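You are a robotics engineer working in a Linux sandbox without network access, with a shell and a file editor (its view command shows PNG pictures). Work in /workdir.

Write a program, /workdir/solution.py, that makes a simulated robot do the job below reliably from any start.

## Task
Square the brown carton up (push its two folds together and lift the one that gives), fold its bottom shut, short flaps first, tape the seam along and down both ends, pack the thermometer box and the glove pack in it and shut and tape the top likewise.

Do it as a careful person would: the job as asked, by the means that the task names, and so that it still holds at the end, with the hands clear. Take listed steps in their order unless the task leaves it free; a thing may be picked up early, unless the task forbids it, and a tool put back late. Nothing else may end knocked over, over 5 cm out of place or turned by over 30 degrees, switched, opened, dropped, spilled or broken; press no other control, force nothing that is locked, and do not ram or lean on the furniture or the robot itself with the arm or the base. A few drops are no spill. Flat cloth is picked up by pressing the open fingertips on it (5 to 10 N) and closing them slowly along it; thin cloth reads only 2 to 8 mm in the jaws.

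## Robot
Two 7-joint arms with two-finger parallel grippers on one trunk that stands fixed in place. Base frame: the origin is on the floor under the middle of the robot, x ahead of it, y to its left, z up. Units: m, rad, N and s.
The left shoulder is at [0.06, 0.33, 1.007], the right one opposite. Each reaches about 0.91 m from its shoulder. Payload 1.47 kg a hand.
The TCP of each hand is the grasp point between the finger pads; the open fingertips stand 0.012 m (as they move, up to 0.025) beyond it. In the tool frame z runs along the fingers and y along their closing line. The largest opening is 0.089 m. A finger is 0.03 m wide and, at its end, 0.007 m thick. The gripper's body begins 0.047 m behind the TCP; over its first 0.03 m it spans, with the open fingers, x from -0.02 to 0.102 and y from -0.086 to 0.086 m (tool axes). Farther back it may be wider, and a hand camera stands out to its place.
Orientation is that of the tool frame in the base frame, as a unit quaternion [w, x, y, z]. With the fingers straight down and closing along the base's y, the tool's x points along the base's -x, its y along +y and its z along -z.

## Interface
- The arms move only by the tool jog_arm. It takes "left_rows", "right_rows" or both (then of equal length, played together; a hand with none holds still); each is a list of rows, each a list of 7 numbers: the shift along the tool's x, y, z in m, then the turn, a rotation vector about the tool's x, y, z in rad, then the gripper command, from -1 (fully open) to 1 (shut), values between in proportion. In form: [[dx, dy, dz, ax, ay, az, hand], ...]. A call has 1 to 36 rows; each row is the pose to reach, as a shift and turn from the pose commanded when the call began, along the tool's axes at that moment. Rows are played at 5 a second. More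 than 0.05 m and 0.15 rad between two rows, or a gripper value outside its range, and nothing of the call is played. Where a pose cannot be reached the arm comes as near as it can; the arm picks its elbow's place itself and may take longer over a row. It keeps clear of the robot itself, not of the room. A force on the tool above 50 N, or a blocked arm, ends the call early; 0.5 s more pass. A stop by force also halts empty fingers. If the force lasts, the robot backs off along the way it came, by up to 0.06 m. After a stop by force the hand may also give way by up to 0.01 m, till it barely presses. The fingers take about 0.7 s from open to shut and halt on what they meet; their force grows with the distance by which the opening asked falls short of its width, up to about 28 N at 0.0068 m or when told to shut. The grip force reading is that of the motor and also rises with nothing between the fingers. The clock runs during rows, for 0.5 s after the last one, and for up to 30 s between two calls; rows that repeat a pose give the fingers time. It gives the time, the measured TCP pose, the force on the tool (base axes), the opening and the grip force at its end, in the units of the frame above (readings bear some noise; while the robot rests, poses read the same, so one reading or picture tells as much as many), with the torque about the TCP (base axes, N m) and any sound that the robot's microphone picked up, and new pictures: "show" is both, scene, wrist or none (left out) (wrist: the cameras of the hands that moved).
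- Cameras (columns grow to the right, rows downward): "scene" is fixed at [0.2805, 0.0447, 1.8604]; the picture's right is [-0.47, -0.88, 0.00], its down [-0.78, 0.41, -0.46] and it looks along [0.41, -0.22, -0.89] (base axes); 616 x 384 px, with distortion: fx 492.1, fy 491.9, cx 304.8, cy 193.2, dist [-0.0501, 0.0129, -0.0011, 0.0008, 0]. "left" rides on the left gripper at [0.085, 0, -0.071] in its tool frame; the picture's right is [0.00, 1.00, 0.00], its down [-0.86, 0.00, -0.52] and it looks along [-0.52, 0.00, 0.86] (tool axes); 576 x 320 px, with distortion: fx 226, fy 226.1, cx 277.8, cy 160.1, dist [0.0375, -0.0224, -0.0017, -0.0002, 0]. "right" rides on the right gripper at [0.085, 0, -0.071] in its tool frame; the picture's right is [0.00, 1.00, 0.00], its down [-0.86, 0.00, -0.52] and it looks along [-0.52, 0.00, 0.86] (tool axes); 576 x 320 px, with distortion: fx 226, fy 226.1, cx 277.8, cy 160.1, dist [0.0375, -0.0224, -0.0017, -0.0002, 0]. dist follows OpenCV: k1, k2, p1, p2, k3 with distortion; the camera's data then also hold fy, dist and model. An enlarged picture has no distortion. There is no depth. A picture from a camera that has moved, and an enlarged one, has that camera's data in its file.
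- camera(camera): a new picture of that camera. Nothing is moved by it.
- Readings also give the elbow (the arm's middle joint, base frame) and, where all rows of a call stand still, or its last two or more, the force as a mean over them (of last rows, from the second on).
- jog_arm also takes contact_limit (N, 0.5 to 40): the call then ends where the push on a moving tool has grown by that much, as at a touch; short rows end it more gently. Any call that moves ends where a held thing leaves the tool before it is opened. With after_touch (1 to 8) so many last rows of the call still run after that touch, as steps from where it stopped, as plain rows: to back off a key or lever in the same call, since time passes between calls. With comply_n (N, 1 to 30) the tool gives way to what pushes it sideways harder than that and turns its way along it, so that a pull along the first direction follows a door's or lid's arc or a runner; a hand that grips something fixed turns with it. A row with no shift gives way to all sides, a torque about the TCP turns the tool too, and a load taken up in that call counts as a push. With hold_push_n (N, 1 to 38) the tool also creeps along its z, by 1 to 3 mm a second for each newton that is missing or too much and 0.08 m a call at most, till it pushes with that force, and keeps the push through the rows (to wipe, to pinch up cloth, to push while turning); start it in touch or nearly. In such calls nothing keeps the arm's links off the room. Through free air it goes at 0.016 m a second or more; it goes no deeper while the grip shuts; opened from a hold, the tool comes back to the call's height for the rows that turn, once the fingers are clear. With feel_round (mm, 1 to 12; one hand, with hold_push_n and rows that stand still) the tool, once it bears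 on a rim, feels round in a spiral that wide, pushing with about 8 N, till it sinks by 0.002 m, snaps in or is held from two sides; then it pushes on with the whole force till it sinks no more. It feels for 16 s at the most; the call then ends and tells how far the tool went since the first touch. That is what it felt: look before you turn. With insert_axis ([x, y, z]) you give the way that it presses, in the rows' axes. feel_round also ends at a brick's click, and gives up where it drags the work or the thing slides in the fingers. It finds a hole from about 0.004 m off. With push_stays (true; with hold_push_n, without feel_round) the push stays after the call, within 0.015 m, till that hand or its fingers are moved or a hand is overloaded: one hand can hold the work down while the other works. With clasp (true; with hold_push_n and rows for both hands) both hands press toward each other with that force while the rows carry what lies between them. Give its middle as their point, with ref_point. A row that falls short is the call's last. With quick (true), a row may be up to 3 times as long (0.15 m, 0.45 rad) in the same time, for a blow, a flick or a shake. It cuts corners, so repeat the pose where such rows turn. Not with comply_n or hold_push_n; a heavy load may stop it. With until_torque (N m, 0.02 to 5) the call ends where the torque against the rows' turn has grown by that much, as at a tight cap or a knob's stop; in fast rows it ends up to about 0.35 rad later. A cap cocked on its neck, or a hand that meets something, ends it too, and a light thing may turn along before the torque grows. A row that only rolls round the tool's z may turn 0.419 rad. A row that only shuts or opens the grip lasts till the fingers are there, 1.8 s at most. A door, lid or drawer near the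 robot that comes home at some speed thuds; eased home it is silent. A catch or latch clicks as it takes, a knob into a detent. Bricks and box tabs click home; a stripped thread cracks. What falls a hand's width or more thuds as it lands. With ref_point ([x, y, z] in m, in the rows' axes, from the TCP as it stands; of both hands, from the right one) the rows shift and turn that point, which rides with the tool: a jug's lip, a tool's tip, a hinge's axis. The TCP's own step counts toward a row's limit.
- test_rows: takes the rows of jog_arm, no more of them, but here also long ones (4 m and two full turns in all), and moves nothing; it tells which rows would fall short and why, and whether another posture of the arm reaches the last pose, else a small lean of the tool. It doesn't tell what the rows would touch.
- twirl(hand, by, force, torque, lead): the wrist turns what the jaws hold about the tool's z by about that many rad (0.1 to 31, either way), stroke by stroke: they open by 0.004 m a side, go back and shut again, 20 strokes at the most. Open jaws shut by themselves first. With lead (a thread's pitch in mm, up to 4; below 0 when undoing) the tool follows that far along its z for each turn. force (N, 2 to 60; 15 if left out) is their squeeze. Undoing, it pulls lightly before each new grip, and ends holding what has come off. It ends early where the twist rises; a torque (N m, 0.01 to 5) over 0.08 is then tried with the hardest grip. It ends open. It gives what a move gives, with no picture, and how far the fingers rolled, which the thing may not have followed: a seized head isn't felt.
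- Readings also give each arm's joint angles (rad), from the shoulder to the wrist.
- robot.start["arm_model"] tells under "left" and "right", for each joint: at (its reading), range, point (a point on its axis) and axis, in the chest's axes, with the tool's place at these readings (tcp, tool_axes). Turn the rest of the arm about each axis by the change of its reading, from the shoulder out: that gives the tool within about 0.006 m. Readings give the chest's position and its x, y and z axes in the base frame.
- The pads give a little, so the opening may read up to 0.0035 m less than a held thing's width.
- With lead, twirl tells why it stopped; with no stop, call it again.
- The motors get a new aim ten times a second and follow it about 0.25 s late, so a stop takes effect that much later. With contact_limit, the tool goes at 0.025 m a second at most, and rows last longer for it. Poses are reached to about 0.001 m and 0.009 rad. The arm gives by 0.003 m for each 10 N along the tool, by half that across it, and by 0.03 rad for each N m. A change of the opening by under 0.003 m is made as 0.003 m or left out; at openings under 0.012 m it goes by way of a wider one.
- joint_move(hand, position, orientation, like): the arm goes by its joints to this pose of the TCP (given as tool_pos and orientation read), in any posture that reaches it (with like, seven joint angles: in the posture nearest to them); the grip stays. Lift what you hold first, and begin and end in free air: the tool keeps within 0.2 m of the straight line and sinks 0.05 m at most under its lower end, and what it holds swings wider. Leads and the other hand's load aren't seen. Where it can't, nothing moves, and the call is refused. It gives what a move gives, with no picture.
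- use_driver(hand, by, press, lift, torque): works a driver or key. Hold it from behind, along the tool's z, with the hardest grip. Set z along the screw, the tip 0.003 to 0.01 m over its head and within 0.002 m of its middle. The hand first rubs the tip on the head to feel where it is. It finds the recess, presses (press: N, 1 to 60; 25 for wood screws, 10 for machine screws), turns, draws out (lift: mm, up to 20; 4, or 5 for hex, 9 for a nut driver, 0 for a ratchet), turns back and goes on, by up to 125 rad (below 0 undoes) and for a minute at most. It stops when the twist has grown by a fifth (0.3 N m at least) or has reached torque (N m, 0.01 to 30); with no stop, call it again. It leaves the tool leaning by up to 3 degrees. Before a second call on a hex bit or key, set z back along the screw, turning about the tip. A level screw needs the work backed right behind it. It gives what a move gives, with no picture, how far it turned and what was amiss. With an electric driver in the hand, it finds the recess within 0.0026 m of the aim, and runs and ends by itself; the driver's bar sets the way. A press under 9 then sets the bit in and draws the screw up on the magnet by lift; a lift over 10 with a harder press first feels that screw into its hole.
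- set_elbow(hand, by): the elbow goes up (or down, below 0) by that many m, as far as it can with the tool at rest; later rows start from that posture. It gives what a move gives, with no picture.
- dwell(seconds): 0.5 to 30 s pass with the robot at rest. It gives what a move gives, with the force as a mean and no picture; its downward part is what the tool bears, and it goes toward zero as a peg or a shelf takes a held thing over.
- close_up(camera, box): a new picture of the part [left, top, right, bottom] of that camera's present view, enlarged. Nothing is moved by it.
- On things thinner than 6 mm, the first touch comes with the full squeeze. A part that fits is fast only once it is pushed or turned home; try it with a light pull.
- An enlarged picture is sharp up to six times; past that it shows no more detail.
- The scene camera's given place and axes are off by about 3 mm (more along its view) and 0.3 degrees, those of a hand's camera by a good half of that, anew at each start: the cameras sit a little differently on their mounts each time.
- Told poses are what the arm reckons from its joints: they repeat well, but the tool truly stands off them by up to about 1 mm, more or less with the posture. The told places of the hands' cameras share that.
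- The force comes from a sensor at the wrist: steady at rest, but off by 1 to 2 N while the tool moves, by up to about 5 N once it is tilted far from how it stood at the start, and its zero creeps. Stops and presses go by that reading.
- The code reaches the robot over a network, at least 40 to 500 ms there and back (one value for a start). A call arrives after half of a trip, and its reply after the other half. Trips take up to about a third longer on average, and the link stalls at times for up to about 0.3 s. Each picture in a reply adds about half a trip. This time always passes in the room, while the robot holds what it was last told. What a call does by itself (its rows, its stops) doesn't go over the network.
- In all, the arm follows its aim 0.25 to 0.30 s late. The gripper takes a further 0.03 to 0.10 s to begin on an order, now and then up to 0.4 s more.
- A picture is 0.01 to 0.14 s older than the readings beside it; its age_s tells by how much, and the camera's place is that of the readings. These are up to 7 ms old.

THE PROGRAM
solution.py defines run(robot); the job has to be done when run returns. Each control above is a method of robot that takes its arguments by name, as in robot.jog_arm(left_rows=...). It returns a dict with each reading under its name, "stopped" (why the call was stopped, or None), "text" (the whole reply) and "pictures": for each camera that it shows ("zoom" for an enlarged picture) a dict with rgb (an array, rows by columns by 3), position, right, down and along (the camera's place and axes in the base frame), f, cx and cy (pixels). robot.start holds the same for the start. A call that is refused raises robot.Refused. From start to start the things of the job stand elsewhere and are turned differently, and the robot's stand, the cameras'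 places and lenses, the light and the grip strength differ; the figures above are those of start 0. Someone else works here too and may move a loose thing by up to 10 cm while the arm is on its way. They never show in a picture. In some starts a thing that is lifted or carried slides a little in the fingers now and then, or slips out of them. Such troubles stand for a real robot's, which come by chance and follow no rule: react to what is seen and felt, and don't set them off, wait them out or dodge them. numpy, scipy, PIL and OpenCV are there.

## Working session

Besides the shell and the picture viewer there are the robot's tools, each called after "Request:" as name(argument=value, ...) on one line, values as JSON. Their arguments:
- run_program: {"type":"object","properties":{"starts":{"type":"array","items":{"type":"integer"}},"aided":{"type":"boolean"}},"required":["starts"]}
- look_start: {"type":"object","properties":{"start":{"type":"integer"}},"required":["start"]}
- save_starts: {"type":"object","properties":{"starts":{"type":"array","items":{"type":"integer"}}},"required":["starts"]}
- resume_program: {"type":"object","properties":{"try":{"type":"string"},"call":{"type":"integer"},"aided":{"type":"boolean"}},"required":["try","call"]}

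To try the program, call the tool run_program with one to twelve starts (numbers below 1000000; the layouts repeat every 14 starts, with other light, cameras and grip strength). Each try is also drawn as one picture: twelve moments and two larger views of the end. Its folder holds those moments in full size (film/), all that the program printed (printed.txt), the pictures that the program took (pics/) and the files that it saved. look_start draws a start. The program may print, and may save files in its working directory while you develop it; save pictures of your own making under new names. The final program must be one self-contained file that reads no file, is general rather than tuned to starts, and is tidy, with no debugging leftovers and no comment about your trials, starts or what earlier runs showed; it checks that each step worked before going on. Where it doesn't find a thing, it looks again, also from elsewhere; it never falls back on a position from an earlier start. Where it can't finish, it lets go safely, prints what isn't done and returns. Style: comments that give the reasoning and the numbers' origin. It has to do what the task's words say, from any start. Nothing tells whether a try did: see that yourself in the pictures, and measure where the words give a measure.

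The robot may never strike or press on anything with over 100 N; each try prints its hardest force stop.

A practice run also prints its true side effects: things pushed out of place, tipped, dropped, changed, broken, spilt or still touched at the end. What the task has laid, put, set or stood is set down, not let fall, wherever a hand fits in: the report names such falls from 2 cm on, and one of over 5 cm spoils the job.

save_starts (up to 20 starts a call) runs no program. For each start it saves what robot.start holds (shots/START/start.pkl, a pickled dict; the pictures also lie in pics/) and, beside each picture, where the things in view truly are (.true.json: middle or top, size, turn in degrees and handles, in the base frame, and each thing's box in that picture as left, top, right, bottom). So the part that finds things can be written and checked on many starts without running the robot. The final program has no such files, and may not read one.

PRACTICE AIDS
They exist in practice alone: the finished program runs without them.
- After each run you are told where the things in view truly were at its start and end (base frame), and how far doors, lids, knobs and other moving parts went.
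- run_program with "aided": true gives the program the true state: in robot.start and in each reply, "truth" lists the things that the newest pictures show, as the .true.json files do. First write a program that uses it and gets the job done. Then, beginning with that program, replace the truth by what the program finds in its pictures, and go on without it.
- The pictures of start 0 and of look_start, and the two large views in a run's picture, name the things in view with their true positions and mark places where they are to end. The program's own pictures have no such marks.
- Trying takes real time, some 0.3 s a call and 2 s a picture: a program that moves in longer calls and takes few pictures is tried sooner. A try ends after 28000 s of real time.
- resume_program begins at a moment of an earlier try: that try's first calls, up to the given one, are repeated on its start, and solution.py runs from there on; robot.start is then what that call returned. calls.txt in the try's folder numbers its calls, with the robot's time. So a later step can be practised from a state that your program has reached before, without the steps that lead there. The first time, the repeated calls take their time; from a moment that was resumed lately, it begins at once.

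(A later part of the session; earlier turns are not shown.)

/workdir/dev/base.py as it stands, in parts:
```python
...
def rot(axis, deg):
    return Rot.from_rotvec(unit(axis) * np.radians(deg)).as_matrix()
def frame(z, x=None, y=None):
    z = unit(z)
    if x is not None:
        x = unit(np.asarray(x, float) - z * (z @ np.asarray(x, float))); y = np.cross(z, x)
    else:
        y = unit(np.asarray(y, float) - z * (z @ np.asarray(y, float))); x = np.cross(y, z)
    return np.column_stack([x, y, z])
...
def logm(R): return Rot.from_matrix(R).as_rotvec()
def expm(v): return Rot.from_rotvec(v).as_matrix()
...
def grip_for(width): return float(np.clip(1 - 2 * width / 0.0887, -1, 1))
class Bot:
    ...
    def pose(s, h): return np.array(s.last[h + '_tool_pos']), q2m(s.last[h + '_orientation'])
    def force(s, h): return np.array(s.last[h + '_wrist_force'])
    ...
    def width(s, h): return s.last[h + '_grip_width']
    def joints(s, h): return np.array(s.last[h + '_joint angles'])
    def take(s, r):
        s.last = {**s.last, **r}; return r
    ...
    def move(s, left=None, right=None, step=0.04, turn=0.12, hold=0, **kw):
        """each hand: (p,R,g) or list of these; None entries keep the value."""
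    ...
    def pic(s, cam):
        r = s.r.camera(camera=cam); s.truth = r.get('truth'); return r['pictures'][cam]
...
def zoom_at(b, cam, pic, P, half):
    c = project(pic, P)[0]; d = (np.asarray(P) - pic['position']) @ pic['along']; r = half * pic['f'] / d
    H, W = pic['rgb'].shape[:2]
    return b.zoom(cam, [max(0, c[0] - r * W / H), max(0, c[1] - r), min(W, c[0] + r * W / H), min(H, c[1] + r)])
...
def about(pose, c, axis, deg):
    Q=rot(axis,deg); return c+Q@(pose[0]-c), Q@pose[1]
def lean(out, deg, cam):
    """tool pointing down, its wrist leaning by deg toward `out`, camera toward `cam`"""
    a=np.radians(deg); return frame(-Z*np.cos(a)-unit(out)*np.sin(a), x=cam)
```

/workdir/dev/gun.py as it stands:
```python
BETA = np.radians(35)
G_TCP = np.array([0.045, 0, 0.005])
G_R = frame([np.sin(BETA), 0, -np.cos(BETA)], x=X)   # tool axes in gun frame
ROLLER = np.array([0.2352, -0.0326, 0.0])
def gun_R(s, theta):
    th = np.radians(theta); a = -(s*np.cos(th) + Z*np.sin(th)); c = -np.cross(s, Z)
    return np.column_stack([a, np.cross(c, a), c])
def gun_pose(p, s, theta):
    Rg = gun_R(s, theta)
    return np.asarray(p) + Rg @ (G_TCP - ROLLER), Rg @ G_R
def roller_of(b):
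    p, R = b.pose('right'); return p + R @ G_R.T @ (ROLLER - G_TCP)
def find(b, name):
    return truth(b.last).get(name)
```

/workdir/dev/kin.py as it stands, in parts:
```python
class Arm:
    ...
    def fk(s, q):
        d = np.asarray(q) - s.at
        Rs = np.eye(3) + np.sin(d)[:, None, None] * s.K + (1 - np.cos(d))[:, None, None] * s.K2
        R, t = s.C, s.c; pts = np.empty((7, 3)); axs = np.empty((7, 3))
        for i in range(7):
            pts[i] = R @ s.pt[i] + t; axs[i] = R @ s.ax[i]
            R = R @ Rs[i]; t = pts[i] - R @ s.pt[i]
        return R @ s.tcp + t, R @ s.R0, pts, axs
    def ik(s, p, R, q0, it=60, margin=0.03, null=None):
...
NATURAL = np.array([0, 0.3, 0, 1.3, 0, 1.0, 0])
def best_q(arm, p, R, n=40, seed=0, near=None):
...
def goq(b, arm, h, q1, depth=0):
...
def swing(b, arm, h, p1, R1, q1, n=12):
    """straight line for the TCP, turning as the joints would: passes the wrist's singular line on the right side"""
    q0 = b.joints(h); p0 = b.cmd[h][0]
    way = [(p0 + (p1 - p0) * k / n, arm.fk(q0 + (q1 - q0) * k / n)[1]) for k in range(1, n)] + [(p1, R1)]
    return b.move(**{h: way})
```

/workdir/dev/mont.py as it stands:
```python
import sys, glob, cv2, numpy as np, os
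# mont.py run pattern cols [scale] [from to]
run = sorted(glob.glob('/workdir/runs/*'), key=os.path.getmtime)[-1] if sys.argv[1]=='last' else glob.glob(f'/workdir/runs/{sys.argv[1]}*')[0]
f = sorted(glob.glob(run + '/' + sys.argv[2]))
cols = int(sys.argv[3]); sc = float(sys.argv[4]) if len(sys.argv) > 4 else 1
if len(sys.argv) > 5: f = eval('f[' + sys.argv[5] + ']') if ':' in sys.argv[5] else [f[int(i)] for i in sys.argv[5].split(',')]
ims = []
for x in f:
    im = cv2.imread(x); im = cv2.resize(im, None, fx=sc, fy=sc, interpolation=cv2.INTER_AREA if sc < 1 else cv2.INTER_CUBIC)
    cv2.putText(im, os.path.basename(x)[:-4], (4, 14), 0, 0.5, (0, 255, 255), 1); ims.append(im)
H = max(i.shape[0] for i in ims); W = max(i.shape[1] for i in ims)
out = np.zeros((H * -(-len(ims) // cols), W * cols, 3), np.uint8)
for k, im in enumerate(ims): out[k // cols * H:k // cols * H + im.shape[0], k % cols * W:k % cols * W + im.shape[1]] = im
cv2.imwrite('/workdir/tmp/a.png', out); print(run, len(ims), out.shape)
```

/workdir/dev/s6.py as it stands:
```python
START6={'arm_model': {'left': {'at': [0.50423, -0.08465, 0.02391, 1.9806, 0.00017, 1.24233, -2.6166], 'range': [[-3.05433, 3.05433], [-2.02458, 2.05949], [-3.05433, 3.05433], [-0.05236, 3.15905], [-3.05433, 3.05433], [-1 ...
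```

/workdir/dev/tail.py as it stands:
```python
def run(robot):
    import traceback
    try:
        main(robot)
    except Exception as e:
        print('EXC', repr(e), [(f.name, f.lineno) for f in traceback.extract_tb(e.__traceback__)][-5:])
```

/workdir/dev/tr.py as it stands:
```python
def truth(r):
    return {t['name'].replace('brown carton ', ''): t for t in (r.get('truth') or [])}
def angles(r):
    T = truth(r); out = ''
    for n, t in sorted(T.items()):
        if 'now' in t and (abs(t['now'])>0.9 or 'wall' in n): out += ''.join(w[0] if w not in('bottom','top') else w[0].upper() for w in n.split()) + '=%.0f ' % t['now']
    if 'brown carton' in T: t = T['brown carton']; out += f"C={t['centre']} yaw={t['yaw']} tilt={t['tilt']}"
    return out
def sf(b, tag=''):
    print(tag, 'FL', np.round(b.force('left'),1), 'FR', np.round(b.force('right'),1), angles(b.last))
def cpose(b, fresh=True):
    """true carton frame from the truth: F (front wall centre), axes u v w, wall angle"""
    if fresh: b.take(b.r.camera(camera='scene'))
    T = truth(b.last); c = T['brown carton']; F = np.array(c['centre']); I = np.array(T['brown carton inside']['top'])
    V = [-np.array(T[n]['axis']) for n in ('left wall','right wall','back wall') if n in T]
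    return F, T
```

```bash
cd /workdir; head -5 runs/028_start6/printed.txt | cut -c1-200; cat > tmp/t2.py <<'E'
exec(open('/workdir/dev/off.py').read())
C=np.array([.598,-.153,.8415]); s=rot(Z,96)@X; n=np.cross(s,-Z)
def show(tag,h,p,R): 
    q=best_q(A[h],p,R,n=20); print(tag,None if q is None else np.round(q,2))
for l in (30,50):
  R=lean(n,l,n); show(f'push{l}','left',C+.07*n+.1*Z-R@[0,0,.023],R)
for l in (0,10,20):
  for cam in (1,-1):
    R=lean(n,l,cam*n)
    for z in (.06,.16): show(f'hold {l} {cam} {z}','left',C+.025*n+z*Z,R)
for cam in (1,-1):
  R=lean(-s,70,-cam*s); p=C-.072*n-.09*s+.1*Z
  for be in (0,35,70):
    show(f'pinch {cam} {be}','right',*about((p,R),C-.072*n+.052*Z,np.cross(Z,n),be))
E
python3 tmp/t2.py
```

```text
[ 2.344  1.129 -1.754  2.082  1.114  0.745  3.021]
hold [0.  0.1 0. ] [ 0.2 -0.7  2.6] bBf=-1 bTf=1 bw=93 fBf=-1 lBf=98 lw=87 rBf=98 rw=87 C=[0.669, -0.148, 0.841] yaw=97.0 tilt=90
(-0.012, 0.058) [ 0.1 -0.1 -0.1] [-0.1 -0.2  2. ] bBf=-1 bTf=1 bw=93 fBf=-1 lBf=98 lw=87 rBf=98 rw=87 C=[0.669, -0.148, 0.841] yaw=97.0 tilt=90
(-0.002, 0.052) [0.2 0.2 0. ] [-0.2 -0.1  1.6] bBf=-1 bTf=1 bw=93 fBf=-1 lBf=98 lw=87 rBf=98 rw=87 C=[0.669, -0.148, 0.841] yaw=97.0 tilt=90
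(0.008, 0.044) [0.1 0.2 0.2] [-0.4 -0.1  1.7] bBf=-1 bTf=1 bw=93 fBf=-1 lBf=98 lw=87 rBf=98 rw=87 C=[0.669, -0.148, 0.841] yaw=97.0 tilt=90
push30 [ 0.85  0.51  0.13  1.48 -0.64  0.97 -1.76]
push50 [ 0.64  0.52  0.49  1.64 -1.29  1.07 -1.29]
hold 0 1 0.06 [ 0.69  1.08  0.22  0.58 -0.19  1.49 -2.23]
hold 0 1 0.16 None
hold 0 -1 0.06 [ 0.71  1.07  0.14  0.59 -0.13  1.49  0.9 ]
hold 0 -1 0.16 None
hold 10 1 0.06 [ 0.68  0.85  0.22  1.02 -0.33  1.19 -2.11]
hold 10 1 0.16 [ 0.76  0.93  0.14  0.59 -0.25  1.52 -2.2 ]
hold 10 -1 0.06 [ 0.7   0.85  0.18  1.02 -0.3   1.19  1.02]
hold 10 -1 0.16 [ 0.78  0.93  0.08  0.59 -0.2   1.52  0.93]
hold 20 1 0.06 [ 0.71  0.75  0.19  1.24 -0.49  1.01 -1.97]
hold 20 1 0.16 [ 0.77  0.71  0.14  1.02 -0.4   1.24 -2.08]
hold 20 -1 0.06 [ 0.7   0.75  0.21  1.24 -0.51  1.01  1.18]
hold 20 -1 0.16 [ 0.72  0.72  0.23  1.01 -0.47  1.25  1.09]
pinch 1 0 [-0.29  0.85  0.12  1.22  1.04  1.62  1.01]
pinch 1 35 [-0.3   0.63  0.08  1.64  1.23  1.46  0.23]
pinch 1 70 [-0.3   0.63  0.04  1.83  1.45  1.49 -0.55]
pinch -1 0 [-0.35  0.86  0.22  1.23  0.98  1.59 -2.11]
pinch -1 35 [-0.29  0.63  0.06  1.64  1.24  1.46 -2.92]
pinch -1 70 [-0.37  0.63  0.13  1.83  1.41  1.45  2.59]
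```

```bash
cd /workdir; cat >> dev/kin.py <<'E'
def follow(arm, q, poses, margin=0.08):
    """joint path through poses from q, or None"""
    out = []; p0, R0 = arm.fk(q)[:2]
    for w in poses:
        p, R = w[0], w[1]; v = logm(R0.T @ R)
        n = int(max(np.linalg.norm(p - p0) / 0.05, np.linalg.norm(v) / 0.2)) + 1
        for k in range(1, n + 1):
            q1, ok = arm.ik(p0 + (p - p0) * k / n, R0 @ expm(v * k / n), q, it=25, margin=margin)
            if not ok or np.abs(q1 - q).max() > 0.8: return None
            q = q1
        out.append(q); p0, R0 = p, R
    return np.array(out)
def posture(arm, poses, n=24, seed=0):
    """start posture for poses[0] from which all the poses can be followed, as natural as may be"""
    rng = np.random.default_rng(seed); best = None
    for k in range(n):
        q0 = NATURAL + rng.normal(0, 1, 7) * [.5, .3, .5, .4, 1.2, .6, 1.5]
        q, ok = arm.ik(np.array(poses[0][0], float), poses[0][1], np.clip(q0, arm.lim[:, 0], arm.lim[:, 1]), margin=0.1)
        Q = follow(arm, q, poses) if ok else None
        if Q is not None:
            c = np.mean(np.sum(((Q - NATURAL) * [1, 1, 1, .5, .5, .5, .4]) ** 2, axis=1))
            if best is None or c < best[0]: best = (c, Q)
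    return None if best is None else best[1]
E
cat > tmp/t2.py <<'E'
exec(open('/workdir/dev/off.py').read())
def show(tag,h,poses): 
    Q=posture(A[h],poses); print(tag,h,None if Q is None else str(np.round(Q[0],2))+str(np.round(Q[-1],2)))
C=np.array([.615,-.14,.8415]); s=rot(Z,153)@X; n=np.cross(s,-Z)
for h,e,l in (('right',-1,-10),('right',-1,-20),('left',1,30)):
  for cam in (1,-1):
    R=lean(e*s,l,cam*e*s)
    show(f'short {l} {cam}',h,[(C+e*(0.1068-x)*s+(0.048+z)*Z-R@np.array([0,0,.025]),R) for x,z in ((-.035,.09),(-.03,.05),(.045,-.03))])
for cam in (1,-1):
    R=lean(n,0,cam*n); show(f'hold {cam}','right',[(C+.025*n+z*Z,R) for z in (.18,.05)])
for l in (55,70):
  for cam in (1,-1):
    R=lean(s,l,cam*s); p=C-.072*n+.09*s+.1*Z
    show(f'pinch {l} {cam}','left',[(p-.06*R[:,2],R)]+[about((p,R),C-.072*n+.052*Z,np.cross(Z,n),be) for be in (0,35,70)])
E
python3 tmp/t2.py
```

```text
short -10 1 right [ 0.21  0.72  0.02  0.95 -0.13  1.34  0.72][ 0.28  0.52  0.03  1.61 -0.17  0.89  0.87]
short -10 -1 right [ 0.16  0.72  0.13  0.94 -0.2   1.35 -2.39][ 0.19  0.52  0.14  1.61 -0.24  0.9  -2.23]
short -20 1 right [ 0.22  0.55  0.06  1.28 -0.3   1.07  0.85][ 0.3   0.45  0.04  1.77 -0.41  0.71  1.09]
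short -20 -1 right [ 0.17  0.55  0.12  1.28 -0.34  1.08 -2.27][ 0.24  0.45  0.1   1.77 -0.45  0.72 -2.03]
short 30 1 left [ 0.31  0.04  0.49  2.09 -0.35  0.54 -2.56][ 0.4   0.48  0.36  1.87 -0.75  0.4  -2.29]
short 30 -1 left [ 0.49  0.04  0.31  2.09 -0.34  0.54  0.58][ 0.54  0.46  0.21  1.88 -0.62  0.36  0.77]
hold 1 right [ 0.15  0.32  0.18  1.47 -0.06  1.35  2.38][ 0.15  0.41  0.17  1.74 -0.08  1.01  2.39]
hold -1 right [ 0.18  0.32  0.14  1.47 -0.05  1.35 -0.77][ 0.18  0.4   0.14  1.74 -0.06  1.01 -0.76]
pinch 55 1 left [ 0.2   0.07  0.35  2.16 -2.07  0.09 -1.05][ 0.73  0.52  0.29  1.98 -1.9   1.24 -1.97]
pinch 55 -1 left [ 0.17  0.07  0.39  2.16 -2.06  0.09  2.09][ 0.71  0.52  0.32  1.98 -1.91  1.25  1.17]
pinch 70 1 left [ 0.31  0.03  0.35  2.31 -2.7   0.46 -0.34][ 0.71  0.45  0.23  2.13 -2.25  1.13 -1.75]
pinch 70 -1 left [ 0.37  0.33  0.48  2.49  0.48 -0.95 -0.31][ 0.97  0.87  0.08  1.89  0.94 -1.26 -1.59]
```

```bash
cd /workdir/dev; cat > c1.py <<'E'
def cframe(b, dyaw=0):
    b.take(b.r.camera(camera='scene')); T=truth(b.last)
    s=rot(Z,T['brown carton']['yaw']+dyaw)@X; n=np.cross(s,-Z)
    C=(np.array(T['brown carton']['centre'])+T['back wall']['centre'])/2 if 'back wall' in T else np.array(T['brown carton']['centre'])+0.072*n
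    C[2]=0.8415
    return C,s,n
def start_at(b,A,h,poses):
    Q=posture(A[h],poses)
    if Q is None: raise RuntimeError('no posture '+h)
    goq(b,A[h],h,Q[0])
def err(b): return {h[0]:round(1000*np.linalg.norm(b.pose(h)[0]-b.cmd[h][0])) for h in ('left','right')}
E
cat > e16.py <<'E'
def main(robot):
    b = Bot(robot); A = {h:Arm(START6, h) for h in ('left','right')}
    C0,s,n=cframe(b); C=np.array([0.617,-0.14,C0[2]])
    p,R=about(b.cmd['right'],C0,Z,-5); p=p+C-C0
    b.move(right=[(b.cmd['right'][0]+0.01*Z,),(p+0.01*Z,R),(p+0.001*Z,)],step=0.02)
    b.move(right=(None,None,grip_for(0.03)),hold=2); b.move(right=(b.cmd['right'][0]-0.1*b.cmd['right'][1][:,2]+0.05*Z,))
    C,s,n=cframe(b,-2)
    def rep(tag): print(tag,*[np.round([(b.force(h)-f0[h])@k for k in (s,n,Z)],1) for h in ('left','right')],err(b),angles(b.last))
    Rs={'left':lean(s,30,s),'right':lean(-s,-12,-s)}; E={'left':1,'right':-1}
    def P(h,x,z): return C+E[h]*(0.1068-x)*s+(0.048+z)*Z-Rs[h]@np.array([0,0,0.025]),Rs[h],1
    way=((-0.04,0.09),(-0.03,0.05),(0.0,0.048),(0.015,0.042),(0.03,0.03),(0.04,0.015),(0.045,0.0),(0.047,-0.015),(0.045,-0.03))
    b.move(right=P('right',0,0.12))
    start_at(b,A,'left',[P('left',-0.06,0.13)]+[P('left',*w) for w in way])
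    b.move(**{h:[P(h,*w) for w in way[:2]] for h in E},hold=2); f0={h:b.force(h) for h in E}
    b.move(**{h:[P(h,*w) for w in way[2:]] for h in E},step=0.01,hold=2); rep('in')
    b.move(**{h:P(h,0.04,0.11) for h in E},step=0.02,hold=2); C,s,n=cframe(b,-1); rep('rest')
    RL=lean(s,70,s); hinge=C-0.072*n+0.052*Z; pL=hinge+0.085*s+0.047*Z
    fold=[about((pL,RL),hinge,np.cross(Z,n),be) for be in (0,10,20,30,40,50,60,70)]
    pre=(pL-0.06*RL[:,2]+0.07*Z,RL,grip_for(0.03))
    b.move(left=(b.cmd['left'][0]+0.08*s-0.05*n,)); start_at(b,A,'left',[pre]+fold)
    RR=lean(n,0,n); H=C+0.025*n+(0.048+0.012)*Z
    b.move(right=[(H+0.12*Z,RR,-1),(H+0.035*Z,)],hold=2); f0={h:b.force(h) for h in E}
    b.move(right=(H-0.006*Z,),step=0.01,hold=2); rep('hold')
    b.move(left=[pre,(pL-0.06*RL[:,2],),(pL,)],step=0.02); b.move(left=(None,None,1),hold=4); rep('pinch')
    for w in fold[1:]:
        b.move(left=w,hold=1); rep('f')
    b.pic('scene'); b.pic('right'); b.pic('left')
E
./mk.sh base.py kin.py tr.py gun.py s6.py c1.py e16.py tail.py
```

```text
(no output)
```

Request:
resume_program(try="024_start6", call=88, aided=true)

```text
start 6: the program ran to its end; ended at 257 s after 27 calls; force stops 0; side effects: pc carton left bottom is still touched; pc carton right bottom is still touched; pc carton front bottom is still touched; picture: runs/029_start6/film.png
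truly, at the start (base frame, m): brown carton middle [0.618, -0.161, 0.722], turned -89.0 degrees; thermometer box middle [0.674, 0.044, 0.74], turned -2.0 degrees; brown carton inside top [0.574, -0.162, 0.793], turned -89.0 degrees; glove pack middle [0.681, 0.152, 0.739], turned 1.0 degrees; brown carton back bottom flap middle [0.535, -0.302, 0.731], turned to 0.0 degrees (shut 90.0, open 0.0); brown carton front bottom flap middle [0.532, -0.163, 0.722], turned to 0.0 degrees (shut 90.0, open 0.0); brown carton left bottom flap middle [0.535, -0.127, 0.728], turned to 0.0 degrees (shut 90.0, open 0.0); pleated filter middle [0.65, 0.25, 0.731], turned 180.0 degrees; brown carton back wall middle [0.621, -0.301, 0.731], turned to 178.0 degrees (shut 90.0, open 0.0); brown carton left wall middle [0.617, -0.126, 0.728], turned to 2.0 degrees (shut 90.0, open 0.0); pleated filter middle [0.65, 0.335, 0.731], turned 180.0 degrees; filter cover middle [0.745, 0.243, 0.732], turned 180.0 degrees; brown carton left top flap middle [0.7, -0.124, 0.728], turned to 0.0 degrees (shut 90.0, open 0.0)
truly, at the end (base frame, m): brown carton middle [0.644, -0.076, 0.842], turned 153.0 degrees; thermometer box middle [0.674, 0.044, 0.74], turned -2.0 degrees; glove pack middle [0.681, 0.152, 0.739], turned 1.0 degrees; brown carton right bottom flap middle [0.546, -0.108, 0.885], turned to 95.6 degrees (shut 90.0, open 0.0); brown carton back bottom flap middle [0.575, -0.203, 0.928], turned to -1.4 degrees (shut 90.0, open 0.0); brown carton front bottom flap middle [0.629, -0.106, 0.905], turned to 69.0 degrees (shut 90.0, open 0.0); brown carton back wall middle [0.575, -0.202, 0.841], turned to 92.0 degrees (shut 90.0, open 0.0); brown carton right wall middle [0.514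, -0.091, 0.842], turned to 88.0 degrees (shut 90.0, open 0.0); brown carton back top flap middle [0.575, -0.202, 0.755], turned to -0.1 degrees (shut 90.0, open 0.0); brown carton right top flap middle [0.515, -0.09, 0.759], turned to -0.0 degrees (shut 90.0, open 0.0); brown carton front top flap middle [0.644, -0.076, 0.755], turned to 0.6 degrees (shut 90.0, open 0.0); pleated filter middle [0.65, 0.25, 0.731], turned 180.0 degrees; filter cover middle [0.745, 0.243, 0.732], turned 180.0 degrees
truly, parts that move: brown carton back bottom flap turns from 90 (shut) to 0 (open) degrees: 0 at the start, -1.5 to 0 on the way, -1.4 at the end; brown carton front bottom flap turns from 90 (shut) to 0 (open) degrees: 0 at the start, -1.5 to 69 on the way, 69 at the end; brown carton left bottom flap turns from 90 (shut) to 0 (open) degrees: 0 at the start, -1.4 to 129.7 on the way, 96 at the end; brown carton back wall turns from 90 (shut) to 0 (open) degrees: 178 at the start, 91.9 to 178 on the way, 92 at the end; brown carton left wall turns from 90 (shut) to 0 (open) degrees: 2 at the start, 2 to 88.1 on the way, 88 at the end; brown carton left top flap turns from 90 (shut) to 0 (open) degrees: 0 at the start, 0 to 0 on the way, 0 at the end; brown carton right bottom flap turns from 90 (shut) to 0 (open) degrees: -0 at the start, -0 to 134.2 on the way, 95.6 at the end; brown carton right wall turns from 90 (shut) to 0 (open) degrees: 84.7 at the start, 83.9 to 88.1 on the way, 88 at the end
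in [-1.  0.  3.] [ 0.9 -0.4  4.7] {'l': 3, 'r': 5} bBf=-2 bw=93 fBf=-2 lBf=130 lw=87 rBf=134 rw=87 C=[0.646, -0.079, 0.841] yaw=154.0 tilt=90
rest [-0.2 -0.  -0.4] [ 0.1 -0.3  0.1] {'l': 1, 'r': 0} bBf=-2 bw=93 fBf=-1 lBf=68 lw=87 rBf=71 rw=87 C=[0.644, -0.078, 0.841] yaw=154.0 tilt=90
hold [-0.  -0.1  0.1] [-0.4 -0.   2.9] {'l': 0, 'r': 1} bBf=-2 bw=93 fBf=-1 lBf=95 lw=87 rBf=95 rw=87 C=[0.644, -0.078, 0.841] yaw=154.0 tilt=90
pinch [0.4 0.2 0. ] [ 0.1 -0.   2. ] {'l': 0, 'r': 1} bBf=-1 bw=92 lBf=96 lw=88 rBf=95 rw=88 C=[0.644, -0.077, 0.841] yaw=153.0 tilt=90
f [-0.2  0.2  0.1] [0.3 0.4 2.2] {'l': 0, 'r': 1} bBf=-1 bw=92 fBf=9 lBf=96 lw=88 rBf=95 rw=88 C=[0.644, -0.077, 0.842] yaw=153.0 tilt=90
f [-0.5 -0.4  1.8] [-0.   0.2  2.3] {'l': 1, 'r': 1} bBf=-1 bw=92 fBf=18 lBf=96 lw=88 rBf=96 rw=88 C=[0.644, -0.076, 0.842] yaw=153.0 tilt=90
f [-0.3 -0.1  1.8] [-0.2 -0.1  2.3] {'l': 0, 'r': 1} bBf=-1 bw=92 fBf=29 lBf=96 lw=88 rBf=96 rw=88 C=[0.644, -0.077, 0.842] yaw=153.0 tilt=90
f [-0.1 -0.2  1.6] [0.  0.1 2.3] {'l': 0, 'r': 1} bBf=-1 bw=92 fBf=39 lBf=96 lw=88 rBf=96 rw=88 C=[0.644, -0.076, 0.841] yaw=153.0 tilt=90
f [ 0.1 -0.   0.8] [-0.   0.2  2.2] {'l': 0, 'r': 1} bBf=-1 bw=92 fBf=49 lBf=96 lw=88 rBf=96 rw=88 C=[0.644, -0.076, 0.842] yaw=153.0 tilt=90
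f [-0.5 -0.3  0.9] [0.4 0.3 2.4] {'l': 1, 'r': 1} bBf=-1 bw=92 fBf=59 lBf=96 lw=88 rBf=96 rw=88 C=[0.644, -0.076, 0.842] yaw=153.0 tilt=90
f [-0.1 -0.   0.5] [-0.1  0.4  2.3] {'l': 0, 'r': 1} bBf=-1 bw=92 fBf=69 lBf=96 lw=88 rBf=96 rw=88 C=[0.644, -0.076, 0.842] yaw=153.0 tilt=90
```

```bash
cd /workdir/dev; tail -4 ../runs/029_start6/calls.txt | tr '\n' ';'; sed -i 's/^BETA = .*/BETA = np.radians(10)/' gun.py; cat > e17.py <<'E'
def main(robot):
    b = Bot(robot); A = {h:Arm(START6, h) for h in ('left','right')}
    C,s,n=cframe(b,-1); f0={'left':b.force('left'),'right':b.force('right')-2*Z}
    def rep(tag): print(tag,*[np.round([(b.force(h)-f0[h])@k for k in (s,n,Z)],1) for h in ('left','right')],err(b),angles(b.last))
    b.move(right=(b.cmd['right'][0]+0.1*Z,),step=0.03,hold=1); rep('up')
    RR=lean(n-0.7*s,25,n)
    RR=frame(RR[:,2],y=np.cross(-Z,n))
    PR=lambda x,z: (C+(0.072-x)*n-0.03*s+(0.052+z)*Z-RR@np.array([0,0,0.025]),RR,1)
    b.move(right=[PR(-0.04,0.11),PR(-0.03,0.055)])
    for w in (((-0.005,0.052),(0.01,0.044)),((0.02,0.034),(0.03,0.022)),((0.036,0.012),),((0.038,0.006),)):
        b.move(right=[PR(*k) for k in w],step=0.01,hold=2); rep(w[-1])
    b.move(left=(None,None,grip_for(0.02)),hold=2); rep('open')
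    b.move(left=(b.cmd['left'][0]-0.08*b.cmd['left'][1][:,2],),step=0.02,hold=1); rep('out')
    RL=lean(s,30,-s); g=grip_for(0.06)
    PL=lambda z: (C+0.06*s+(0.054+z)*Z-RL@np.array([-0.016,0,0.02]),RL,g)
    b.move(left=(b.cmd['left'][0]+0.1*Z,)); start_at(b,A,'left',[PL(0.1),PL(0)])
    b.move(left=(PL(0.07)[0]-0.015*n,RL,g)); f0['left']=b.force('left')
    b.move(left=[(PL(0.03)[0]-0.008*n,),PL(0.01)],step=0.01,hold=2); rep('down')
    b.move(left=PL(-0.002),step=0.004,hold=2); rep('down')
    b.move(right=PR(0,0.1),hold=1); rep('right off')
    b.pic('left'); b.pic('scene')
    Rg=rot(Z,21); H=np.array([0.717,-0.617,0.749])-0.095*Rg[:,0]
    p,R=H+Rg@G_TCP,Rg@G_R
    b.move(right=(b.cmd['right'][0]-0.15*Y,)); start_at(b,A,'right',[(p+0.2*Z,R),(p,R)])
    b.take(robot.camera(camera='right')); t=find(b,'red tape gun'); print(t)
    H = np.array(t['handles'][0]); Rg = rot(Z, t['yaw']); p, R = H + Rg@G_TCP, Rg@G_R
    b.move(right=[(p+0.06*Z,R,grip_for(0.05)),(p,)]); b.move(right=(p,R,1), hold=4)
    b.move(right=(p+0.25*Z,), step=0.02, hold=1); b.take(robot.camera(camera='right')); print(b.width('right'),find(b,'red tape gun'))
E
./mk.sh base.py kin.py tr.py gun.py s6.py c1.py e17.py tail.py
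```

```text
112 255.8 s jog_arm;113 256.1 s camera;114 256.5 s camera;115 256.9 s camera;
```

Request:
resume_program(try="029_start6", call=112, aided=true)

```text
start 6: the program ran to its end; ended at 300 s after 24 calls; force stops 0; side effects: pc carton back bottom is still touched; pc carton front bottom is still touched; pc gun is still touched; picture: runs/030_start6/film.png
truly, at the start (base frame, m): brown carton middle [0.618, -0.161, 0.722], turned -89.0 degrees; thermometer box middle [0.674, 0.044, 0.74], turned -2.0 degrees; brown carton inside top [0.574, -0.162, 0.793], turned -89.0 degrees; glove pack middle [0.681, 0.152, 0.739], turned 1.0 degrees; brown carton back bottom flap middle [0.535, -0.302, 0.731], turned to 0.0 degrees (shut 90.0, open 0.0); brown carton front bottom flap middle [0.532, -0.163, 0.722], turned to 0.0 degrees (shut 90.0, open 0.0); brown carton left bottom flap middle [0.535, -0.127, 0.728], turned to 0.0 degrees (shut 90.0, open 0.0); pleated filter middle [0.65, 0.25, 0.731], turned 180.0 degrees; brown carton back wall middle [0.621, -0.301, 0.731], turned to 178.0 degrees (shut 90.0, open 0.0); brown carton left wall middle [0.617, -0.126, 0.728], turned to 2.0 degrees (shut 90.0, open 0.0); pleated filter middle [0.65, 0.335, 0.731], turned 180.0 degrees; filter cover middle [0.745, 0.243, 0.732], turned 180.0 degrees; brown carton left top flap middle [0.7, -0.124, 0.728], turned to 0.0 degrees (shut 90.0, open 0.0)
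truly, at the end (base frame, m): brown carton middle [0.62, -0.064, 0.841], turned 160.0 degrees; thermometer box middle [0.674, 0.044, 0.74], turned -2.0 degrees; brown carton inside top [0.596, -0.131, 0.886], turned 160.0 degrees; glove pack middle [0.681, 0.152, 0.739], turned 1.0 degrees; brown carton right bottom flap middle [0.532, -0.107, 0.889], turned to 89.3 degrees (shut 90.0, open 0.0); brown carton front bottom flap middle [0.608, -0.097, 0.9], turned to 76.5 degrees (shut 90.0, open 0.0); brown carton back bottom flap middle [0.59, -0.168, 0.899], turned to 79.6 degrees (shut 90.0, open 0.0); red tape gun middle [0.718, -0.616, 0.974], turned 21.0 degrees; brown carton right wall middle [0.498, -0.097, 0.841], turned to 92.6 degrees (shut 90.0, open 0.0); brown carton left bottom flap middle [0.665, -0.158, 0.889], turned to 89.4 degrees (shut 90.0, open 0.0); brown carton back wall middle [0.578, -0.201, 0.841], turned to 87.4 degrees (shut 90.0, open 0.0); brown carton back top flap middle [0.578, -0.2, 0.755], turned to 1.4 degrees (shut 90.0, open 0.0); brown carton left top flap middle [0.7, -0.169, 0.759], turned to 0.0 degrees (shut 90.0, open 0.0); pleated filter middle [0.65, 0.25, 0.731], turned 180.0 degrees; filter cover middle [0.745, 0.243, 0.732], turned 180.0 degrees
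truly, parts that move: brown carton back bottom flap turns from 90 (shut) to 0 (open) degrees: 0 at the start, -1.5 to 79.6 on the way, 79.6 at the end; brown carton front bottom flap turns from 90 (shut) to 0 (open) degrees: 0 at the start, -1.5 to 76.5 on the way, 76.5 at the end; brown carton left bottom flap turns from 90 (shut) to 0 (open) degrees: 0 at the start, -1.4 to 129.7 on the way, 89.4 at the end; brown carton back wall turns from 90 (shut) to 0 (open) degrees: 178 at the start, 87.4 to 178 on the way, 87.4 at the end; brown carton left wall turns from 90 (shut) to 0 (open) degrees: 2 at the start, 2 to 92.6 on the way, 92.6 at the end; brown carton left top flap turns from 90 (shut) to 0 (open) degrees: 0 at the start, 0 to 0 on the way, 0 at the end; brown carton right bottom flap turns from 90 (shut) to 0 (open) degrees: -0 at the start, -0 to 134.2 on the way, 89.3 at the end; brown carton right wall turns from 90 (shut) to 0 (open) degrees: 84.7 at the start, 83.9 to 92.6 on the way, 92.6 at the end
up [ 0.6 -0.   1.3] [ 0.1 -0.  -0.3] {'l': 0, 'r': 0} bBf=-1 bw=92 fBf=69 lBf=89 lw=88 rBf=88 rw=88 C=[0.644, -0.076, 0.842] yaw=153.0 tilt=90
(0.01, 0.044) [ 0.9 -4.   0.3] [0.1 5.7 3.3] {'l': 4, 'r': 4} bBf=17 bw=92 fBf=69 fTf=1 lBf=89 lw=88 rBf=89 rw=88 C=[0.646, -0.071, 0.841] yaw=154.0 tilt=90
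(0.03, 0.022) [ 0.4 -2.9  0. ] [-0.1  2.8  5.3] {'l': 3, 'r': 4} bBf=50 bw=92 fBf=69 lBf=89 lw=88 rBf=89 rw=88 C=[0.646, -0.072, 0.841] yaw=154.0 tilt=90
(0.036, 0.012) [ 0.3 -2.5  0. ] [-0.1  2.2  4.7] {'l': 3, 'r': 4} bBf=64 bw=92 fBf=69 lBf=89 lw=88 rBf=89 rw=88 C=[0.646, -0.072, 0.841] yaw=154.0 tilt=90
(0.038, 0.006) [ 0.3 -3.  -0.2] [1.7 3.7 8.3] {'l': 3, 'r': 6} bBf=70 bw=92 fBf=69 lBf=89 lw=88 rBf=89 rw=88 C=[0.645, -0.072, 0.841] yaw=154.0 tilt=90
open [ 3.5 -3.9 10.3] [0.3 4.5 7.6] {'l': 7, 'r': 6} bBf=70 bTf=1 bw=93 fBf=56 lBf=89 lw=87 rBf=89 rw=87 C=[0.645, -0.074, 0.841] yaw=155.0 tilt=90
out [-0.1 -0.  -0.5] [1.2 0.4 7.6] {'l': 1, 'r': 6} bBf=69 bw=87 fBf=40 lBf=89 lw=93 rBf=88 rw=93 C=[0.621, -0.063, 0.841] yaw=160.0 tilt=90
down [-0.2 -1.1  7.2] [0.9 0.5 6.9] {'l': 7, 'r': 6} bBf=70 bw=87 fBf=63 lBf=89 lw=93 rBf=89 rw=93 C=[0.62, -0.063, 0.841] yaw=160.0 tilt=90
down [-0.2 -0.3 10.4] [-0.3 -0.9  3. ] {'l': 10, 'r': 3} bBf=79 bTf=2 bw=87 fBf=76 lBf=89 lw=93 rBf=89 rw=93 C=[0.62, -0.064, 0.841] yaw=160.0 tilt=90
right off [ 0.3 -0.3 10.7] [ 0.5  0.1 -1. ] {'l': 10, 'r': 1} bBf=79 bTf=2 bw=87 fBf=76 lBf=89 lw=93 rBf=89 rw=93 C=[0.62, -0.064, 0.841] yaw=160.0 tilt=90
{'name': 'red tape gun', 'centre': [0.717, -0.617, 0.749], 'size': [0.307, 0.125, 0.058], 'yaw': 21.0, 'tilt': 0, 'foot_top_z': [0.72, 0.778], 'handles': [[0.636, -0.667, 0.749]]}
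0.0218 {'name': 'red tape gun', 'centre': [0.718, -0.616, 0.974], 'size': [0.307, 0.125, 0.058], 'yaw': 21.0, 'tilt': 35, 'foot_top_z': [0.863, 1.085], 'handles': [[0.653, -0.66, 1.027]]}
```

```bash
cd /workdir; cat runs/014_start8/printed.txt | cut -c1-330 | head -4; tail -26 runs/030_start6/calls.txt | tr '\n' ';'; python3 dev/mont.py last 'pics/*.png' 2 1 -4:
```

```text
grip t=12 | l p=[ 0.6601 -0.0999  0.7601] e=[0.1 0.1 0.1] a=0.3 F=[ 0.7 -0.1  1. ] w=0.0000 | r p=[ 0.686  -0.5752  0.7539] e=[ 0.2 -0.3 -0.1] a=0.3 F=[-0.1  0.5  1.5] w=0.0220
[-0.5  0.3 -4.2] [-0.12  0.23 -0.01] {'name': 'red tape gun', 'centre': [0.736, -0.562, 0.849], 'size': [0.307, 0.125, 0.058], 'yaw': -5.0, 'tilt': 0, 'foot_top_z': [0.819, 0.879], 'handles': [[0.642, -0.571, 0.849]]}
up t=21 | l p=[ 0.6602 -0.1     0.76  ] e=[0.2 0.  0. ] a=0.3 F=[ 0.7 -0.2  1.1] w=0.0000 | r p=[ 0.706  -0.3054  0.9756] e=[ 0.4 -0.4  0.7] a=0.2 F=[-0.2 -0.1 -4.1] w=0.0220
[-0.309  0.614  0.061  1.417  1.009  1.335  0.75 ] [-0.01  0.17 -0.02] {'name': 'red tape gun', 'centre': [0.739, -0.299, 0.936], 'size': [0.307, 0.125, 0.058], 'yaw': 1.0, 'tilt': 90, 'foot_top_z': [0.77, 1.101], 'handles': [[0.691, -0.3, 1.018]]}
111 254.4 s jog_arm;112 255.8 s jog_arm;113 256.1 s camera;114 258.1 s jog_arm;115 260.2 s jog_arm;116 262.4 s jog_arm;117 264.5 s jog_arm;118 266.1 s jog_arm;119 267.6 s jog_arm;120 269.2 s jog_arm;121 271.1 s jog_arm;122 272.5 s jog_arm;123 276.4 s joint_move;124 277.6 s jog_arm;125 280.5 s jog_arm;126 282.3 s jog_arm;127 284.0 s jog_arm;128 284.3 s camera;129 284.7 s camera;130 286.7 s jog_arm;131 290.9 s joint_move;132 291.1 s camera;133 293.5 s jog_arm;134 295.8 s jog_arm;135 299.4 s jog_arm;136 299.7 s camera;/workdir/runs/030_start6 4 (768, 1232, 3)
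```

View /workdir/tmp/a.png

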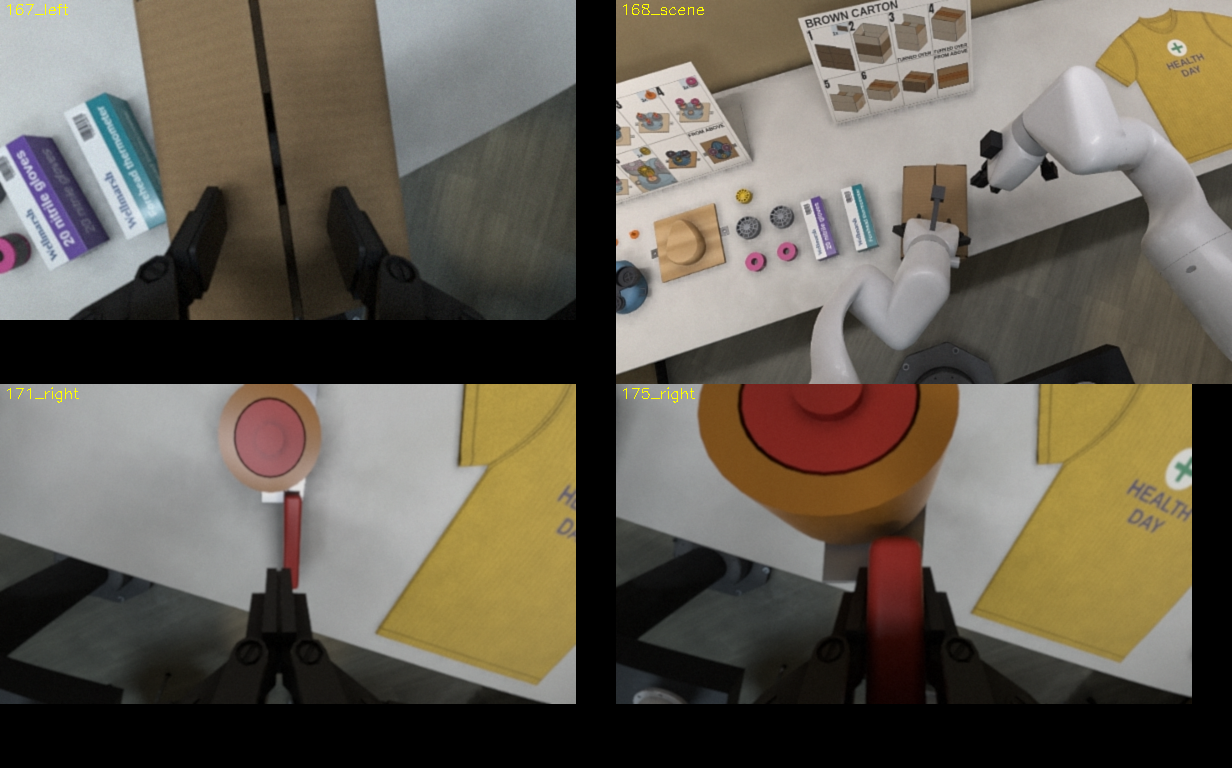

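```bash
cd /workdir
cat > tmp/t3.py <<'E'
exec(open('/workdir/dev/off.py').read()); src=open('/workdir/dev/gun.py').read()
import re
for be in (38,45):
  exec(re.sub(r'BETA = .*',f'BETA = np.radians({be})',src,1))
  for psi in (130,140,150,160):
    C=np.array([.615,-.14,0]); s=rot(Z,psi)@X; out=''
    for top in (.896,.829):
        P=lambda x,z,th: gun_pose(C+x*s+(top+z)*Z,s,th)
        first=[P(-.14,-.05,90),P(-.122,-.05,90),P(-.122,0,90),P(-.11,.012,90)]
        rest=[P(0,.012,70),P(.11,.012,45),P(.122,0,40),P(.122,-.05,40),P(.13,-.055,70)]
        Q=posture(A['right'],first+rest,n=30)
        out+=' '+('none' if Q is None else str(np.round(Q[0],1))+str(np.round(Q[-2],1)))
    print(be,psi,out)
E
python3 tmp/t3.py
```

```text
38 130  [-0.   0.3  0.   1.8  1.1  0.6  1.6][-0.7 -1.   1.6  2.5  0.3 -0.1  3. ] [-0.   0.3  0.   1.9  1.3  0.6  1.4][ 0.7  0.6  0.5  2.2  1.2 -1.2  1.6]
38 140  [-0.5  0.4  0.5  1.6  0.8  0.7  1.7][ 0.1  0.3  1.2  2.5  1.1 -1.1  1.5] [-0.2  0.5  0.2  1.7  1.1  0.7  1.4][-0.7 -1.   1.6  2.3  3.   0.1  0.3]
38 150  [-0.1  0.5  0.   1.4  1.   1.   1.6][-0.3 -0.8  1.3  2.6  2.7  0.2  0.3] [-0.   0.6  0.   1.5  1.1  0.9  1.4][-0.4 -0.9  1.5  2.6  3.   0.3  0.1]
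38 160  [-0.   0.7 -0.   1.1  1.   1.2  1.5][ 0.  -0.8  0.8  2.8  2.5  0.3  0.1] [-0.   0.7 -0.   1.2  1.   1.1  1.4][-0.  -0.6  0.9  2.8  2.9  0.5 -0.4]
45 130  [-0.   0.3 -0.   1.8  0.9  0.7  1.8][-0.7 -1.   1.5  2.4  0.3  0.1  3. ] [-0.1  0.3  0.1  1.8  1.   0.6  1.7][-0.8 -1.1  1.7  2.4  0.5 -0.   3. ]
45 140  [-0.1  0.4  0.   1.6  0.8  0.8  1.8][-0.5 -0.8  1.4  2.7  0.2 -0.1  2.9] [ 0.5  0.5 -0.6  1.6  1.3  0.9  1.5][-0.7 -0.9  1.7  2.7  0.3 -0.3  3. ]
45 150  [-0.1  0.5  0.1  1.3  0.8  1.   1.7][-0.1 -0.4  1.2  2.8  0.8 -0.5  2. ] [ 0.3  0.6 -0.5  1.4  1.2  1.1  1.5][ 1.2  0.1 -0.1  2.8  0.9 -0.9  1.9]
45 160  [-0.1  0.7  0.1  1.   0.8  1.2  1.7][ 1.1 -0.4 -0.   3.   0.7 -0.7  1.7] [-0.   0.7 -0.   1.2  0.9  1.1  1.5][-0.2 -0.7  1.1  2.7  2.9  0.3 -0.2]/workdir/tmp/t3.py:4: DeprecationWarning: 'count' is passed as positional argument
  exec(re.sub(r'BETA = .*',f'BETA = np.radians({be})',src,1))
```

```bash
cd /workdir/dev; sed -i 's/^BETA = .*/BETA = np.radians(45)/; s/^G_TCP = .*/G_TCP = np.array([0.035, 0, -0.004])/' gun.py; cat > e18.py <<'E'
def main(robot):
    b = Bot(robot); A = {h:Arm(START6, h) for h in ('left','right')}
    C,s,n=cframe(b,1); top=0.896; C[2]=0
    f0={'left':np.array([0.3,0,0]),'right':b.force('right')}
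    def rep(tag):
        r=roller_of(b)-C-top*Z
        print(tag,*[np.round([(b.force(h)-f0[h])@k for k in (s,n,Z)],1) for h in ('left','right')],err(b),np.round([1000*r@k for k in (s,n,Z)]),angles(b.last).replace('lBf=89','').replace('rBf=89',''))
    pl=b.cmd['left'][0]; dn=((C-pl)@n)*n
    b.move(left=(pl+dn-0.008*Z,None,grip_for(0.035)),step=0.003,hold=3); rep('press')
    P=lambda x,z,th: gun_pose(C+x*s+(top+z)*Z,s,th)
    first=[P(-.15,0.08,90),P(-.14,-.05,90),P(-.122,0,90),P(-.11,.012,90),P(0,.012,70)]
    b.move(right=(b.cmd['right'][0]+0.15*Z,))
    Q=posture(A['right'],first); swing(b,A['right'],'right',*first[0],Q[0]); print(b.joints('right'),Q[0])
    b.move(right=P(-.135,-.05,90),hold=2); b.take(robot.camera(camera='right')); print(find(b,'red tape gun'),roller_of(b)); f0['right']=b.force('right'); rep('pre')
    for x,z in ((-.122,-.05),(-.115,-.05),(-.112,-.05),(-.112,-.035),(-.112,-.015),(-.112,0),(-.11,.003),(-.105,.004),(-.09,.004),(-.07,.004),(-.05,.004)):
        b.move(right=P(x,z,90),step=0.005,hold=2); rep((x,z))
    b.pic('left'); pic=b.pic('scene'); zoom_at(b,'scene',pic,C+top*Z-0.08*s,0.08); print([k for k in truth(b.last)])
E
./mk.sh base.py kin.py tr.py gun.py s6.py c1.py e18.py tail.py
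```

```text
(no output)
```

Request:
resume_program(try="030_start6", call=136, aided=true)

```text
start 6: the program ran to its end; ended at 304 s after 3 calls; force stops 0; side effects: pc carton back bottom is still touched; pc carton front bottom is still touched; pc gun is still touched; picture: runs/031_start6/film.png
truly, at the start (base frame, m): brown carton middle [0.618, -0.161, 0.722], turned -89.0 degrees; thermometer box middle [0.674, 0.044, 0.74], turned -2.0 degrees; brown carton inside top [0.574, -0.162, 0.793], turned -89.0 degrees; glove pack middle [0.681, 0.152, 0.739], turned 1.0 degrees; brown carton back bottom flap middle [0.535, -0.302, 0.731], turned to 0.0 degrees (shut 90.0, open 0.0); brown carton front bottom flap middle [0.532, -0.163, 0.722], turned to 0.0 degrees (shut 90.0, open 0.0); brown carton left bottom flap middle [0.535, -0.127, 0.728], turned to 0.0 degrees (shut 90.0, open 0.0); pleated filter middle [0.65, 0.25, 0.731], turned 180.0 degrees; brown carton back wall middle [0.621, -0.301, 0.731], turned to 178.0 degrees (shut 90.0, open 0.0); brown carton left wall middle [0.617, -0.126, 0.728], turned to 2.0 degrees (shut 90.0, open 0.0); pleated filter middle [0.65, 0.335, 0.731], turned 180.0 degrees; filter cover middle [0.745, 0.243, 0.732], turned 180.0 degrees; brown carton left top flap middle [0.7, -0.124, 0.728], turned to 0.0 degrees (shut 90.0, open 0.0)
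truly, at the end (base frame, m): brown carton middle [0.619, -0.067, 0.841], turned 160.0 degrees; thermometer box middle [0.674, 0.044, 0.74], turned -2.0 degrees; glove pack middle [0.681, 0.152, 0.739], turned 1.0 degrees; brown carton right bottom flap middle [0.532, -0.11, 0.888], turned to 90.0 degrees (shut 90.0, open 0.0); brown carton front bottom flap middle [0.607, -0.1, 0.892], turned to 90.3 degrees (shut 90.0, open 0.0); brown carton back bottom flap middle [0.589, -0.17, 0.892], turned to 90.3 degrees (shut 90.0, open 0.0); red tape gun middle [0.718, -0.616, 1.007], turned 21.0 degrees; brown carton right wall middle [0.498, -0.099, 0.841], turned to 92.6 degrees (shut 90.0, open 0.0); brown carton left bottom flap middle [0.665, -0.161, 0.888], turned to 90.0 degrees (shut 90.0, open 0.0); brown carton back wall middle [0.577, -0.204, 0.841], turned to 87.4 degrees (shut 90.0, open 0.0); brown carton right top flap middle [0.498, -0.099, 0.759], turned to -0.0 degrees (shut 90.0, open 0.0); brown carton front top flap middle [0.62, -0.065, 0.755], turned to -2.0 degrees (shut 90.0, open 0.0); brown carton back top flap middle [0.578, -0.202, 0.755], turned to 3.6 degrees (shut 90.0, open 0.0); brown carton left top flap middle [0.699, -0.171, 0.759], turned to 0.0 degrees (shut 90.0, open 0.0); pleated filter middle [0.65, 0.25, 0.731], turned 180.0 degrees; filter cover middle [0.745, 0.243, 0.732], turned 180.0 degrees
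truly, parts that move: brown carton back bottom flap turns from 90 (shut) to 0 (open) degrees: 0 at the start, -1.4 to 90.3 on the way, 90.3 at the end; brown carton front bottom flap turns from 90 (shut) to 0 (open) degrees: 0 at the start, 0 to 90.3 on the way, 90.3 at the end; brown carton left bottom flap turns from 90 (shut) to 0 (open) degrees: 0 at the start, 0 to 90 on the way, 90 at the end; brown carton back wall turns from 90 (shut) to 0 (open) degrees: 178 at the start, 87.4 to 178 on the way, 87.4 at the end; brown carton left wall turns from 90 (shut) to 0 (open) degrees: 2 at the start, 2 to 2 on the way, 2 at the end; brown carton left top flap turns from 90 (shut) to 0 (open) degrees: 0 at the start, 0 to 0 on the way, 0 at the end; brown carton right bottom flap turns from 90 (shut) to 0 (open) degrees: 95.6 at the start, 88.4 to 95.6 on the way, 90 at the end; brown carton right wall turns from 90 (shut) to 0 (open) degrees: 88 at the start, 87.2 to 92.6 on the way, 92.6 at the end
press [ 3.2 -2.1 13.9] [-0.1  0.1 -0.1] {'l': 3, 'r': 0} [-390.  382.   -4.] bBf=90 bTf=3 bw=87 fBf=90 fTf=-2 lBf=90 rBf=90 rw=93 C=[0.619, -0.066, 0.841] yaw=160.0 tilt=90
EXC TypeError("'NoneType' object is not subscriptable") [('run', 244), ('main', 236)]
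```

```bash
cd /workdir/dev; python3 - <<'E'
s=open('e18.py').read()
s=s.replace("first=[P(-.15,0.08,90),P(-.14,-.05,90),","first=[(P(-.14,-.03,90)[0]+0.14*n,P(0,0,90)[1]),P(-.14,-.05,90),")
s=s.replace("    b.move(right=(b.cmd['right'][0]+0.15*Z,))\n","    b.move(right=(b.cmd['right'][0]+0.1*Z,))\n")
open('e18.py','w').write(s)
E
./mk.sh base.py kin.py tr.py gun.py s6.py c1.py e18.py tail.py; cd ..; cat > tmp/t3.py <<'E'
exec(open('/workdir/dev/off.py').read()); exec(open('/workdir/dev/gun.py').read())
C=np.array([.598,-.135,0]); s=rot(Z,161)@X; n=np.cross(s,-Z); top=.896
P=lambda x,z,th: gun_pose(C+x*s+(top+z)*Z,s,th)
for th in (90,85,80):
  first=[(P(-.14,-.03,th)[0]+0.14*n,P(0,0,th)[1]),P(-.14,-.05,th),P(-.122,0,th),P(-.11,.012,th),P(0,.012,70)]
  print(th,posture(A['right'],first))
E
python3 tmp/t3.py
```

```text
90 [[-0.2293  0.5317 -0.0074  1.2285  0.8051  1.3705  1.502 ]
 [-0.0261  0.6627  0.038   1.1035  0.7757  1.1936  1.6723]
 [-0.0196  0.5886  0.0328  1.09    0.7587  1.2546  1.739 ]
 [-0.0138  0.5376  0.0322  1.1371  0.7588  1.2533  1.7463]
 [ 0.1431 -0.2131  0.1262  2.1573  0.8765  0.6514  1.4616]]
85 [[-0.2232  0.3988  0.0075  1.4286  0.8197  1.2482  1.4024]
 [-0.0231  0.5278  0.0698  1.3193  0.7837  1.0497  1.5766]
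 [-0.015   0.451   0.0627  1.3045  0.7577  1.1135  1.6503]
 [-0.0098  0.4054  0.0628  1.3398  0.7559  1.1168  1.6628]
 [ 0.1089 -0.2139  0.1572  2.1562  0.8854  0.6566  1.4562]]
80 [[-0.2182  0.283   0.0227  1.601   0.8477  1.1351  1.3047]
 [-0.0233  0.4169  0.1035  1.4972  0.8067  0.9162  1.4844]
 [-0.0139  0.3365  0.0945  1.4825  0.7698  0.9822  1.5673]
 [-0.009   0.2931  0.095   1.5114  0.7658  0.9886  1.5839]
 [ 0.083  -0.2147  0.1805  2.1554  0.8922  0.6607  1.4522]]
```

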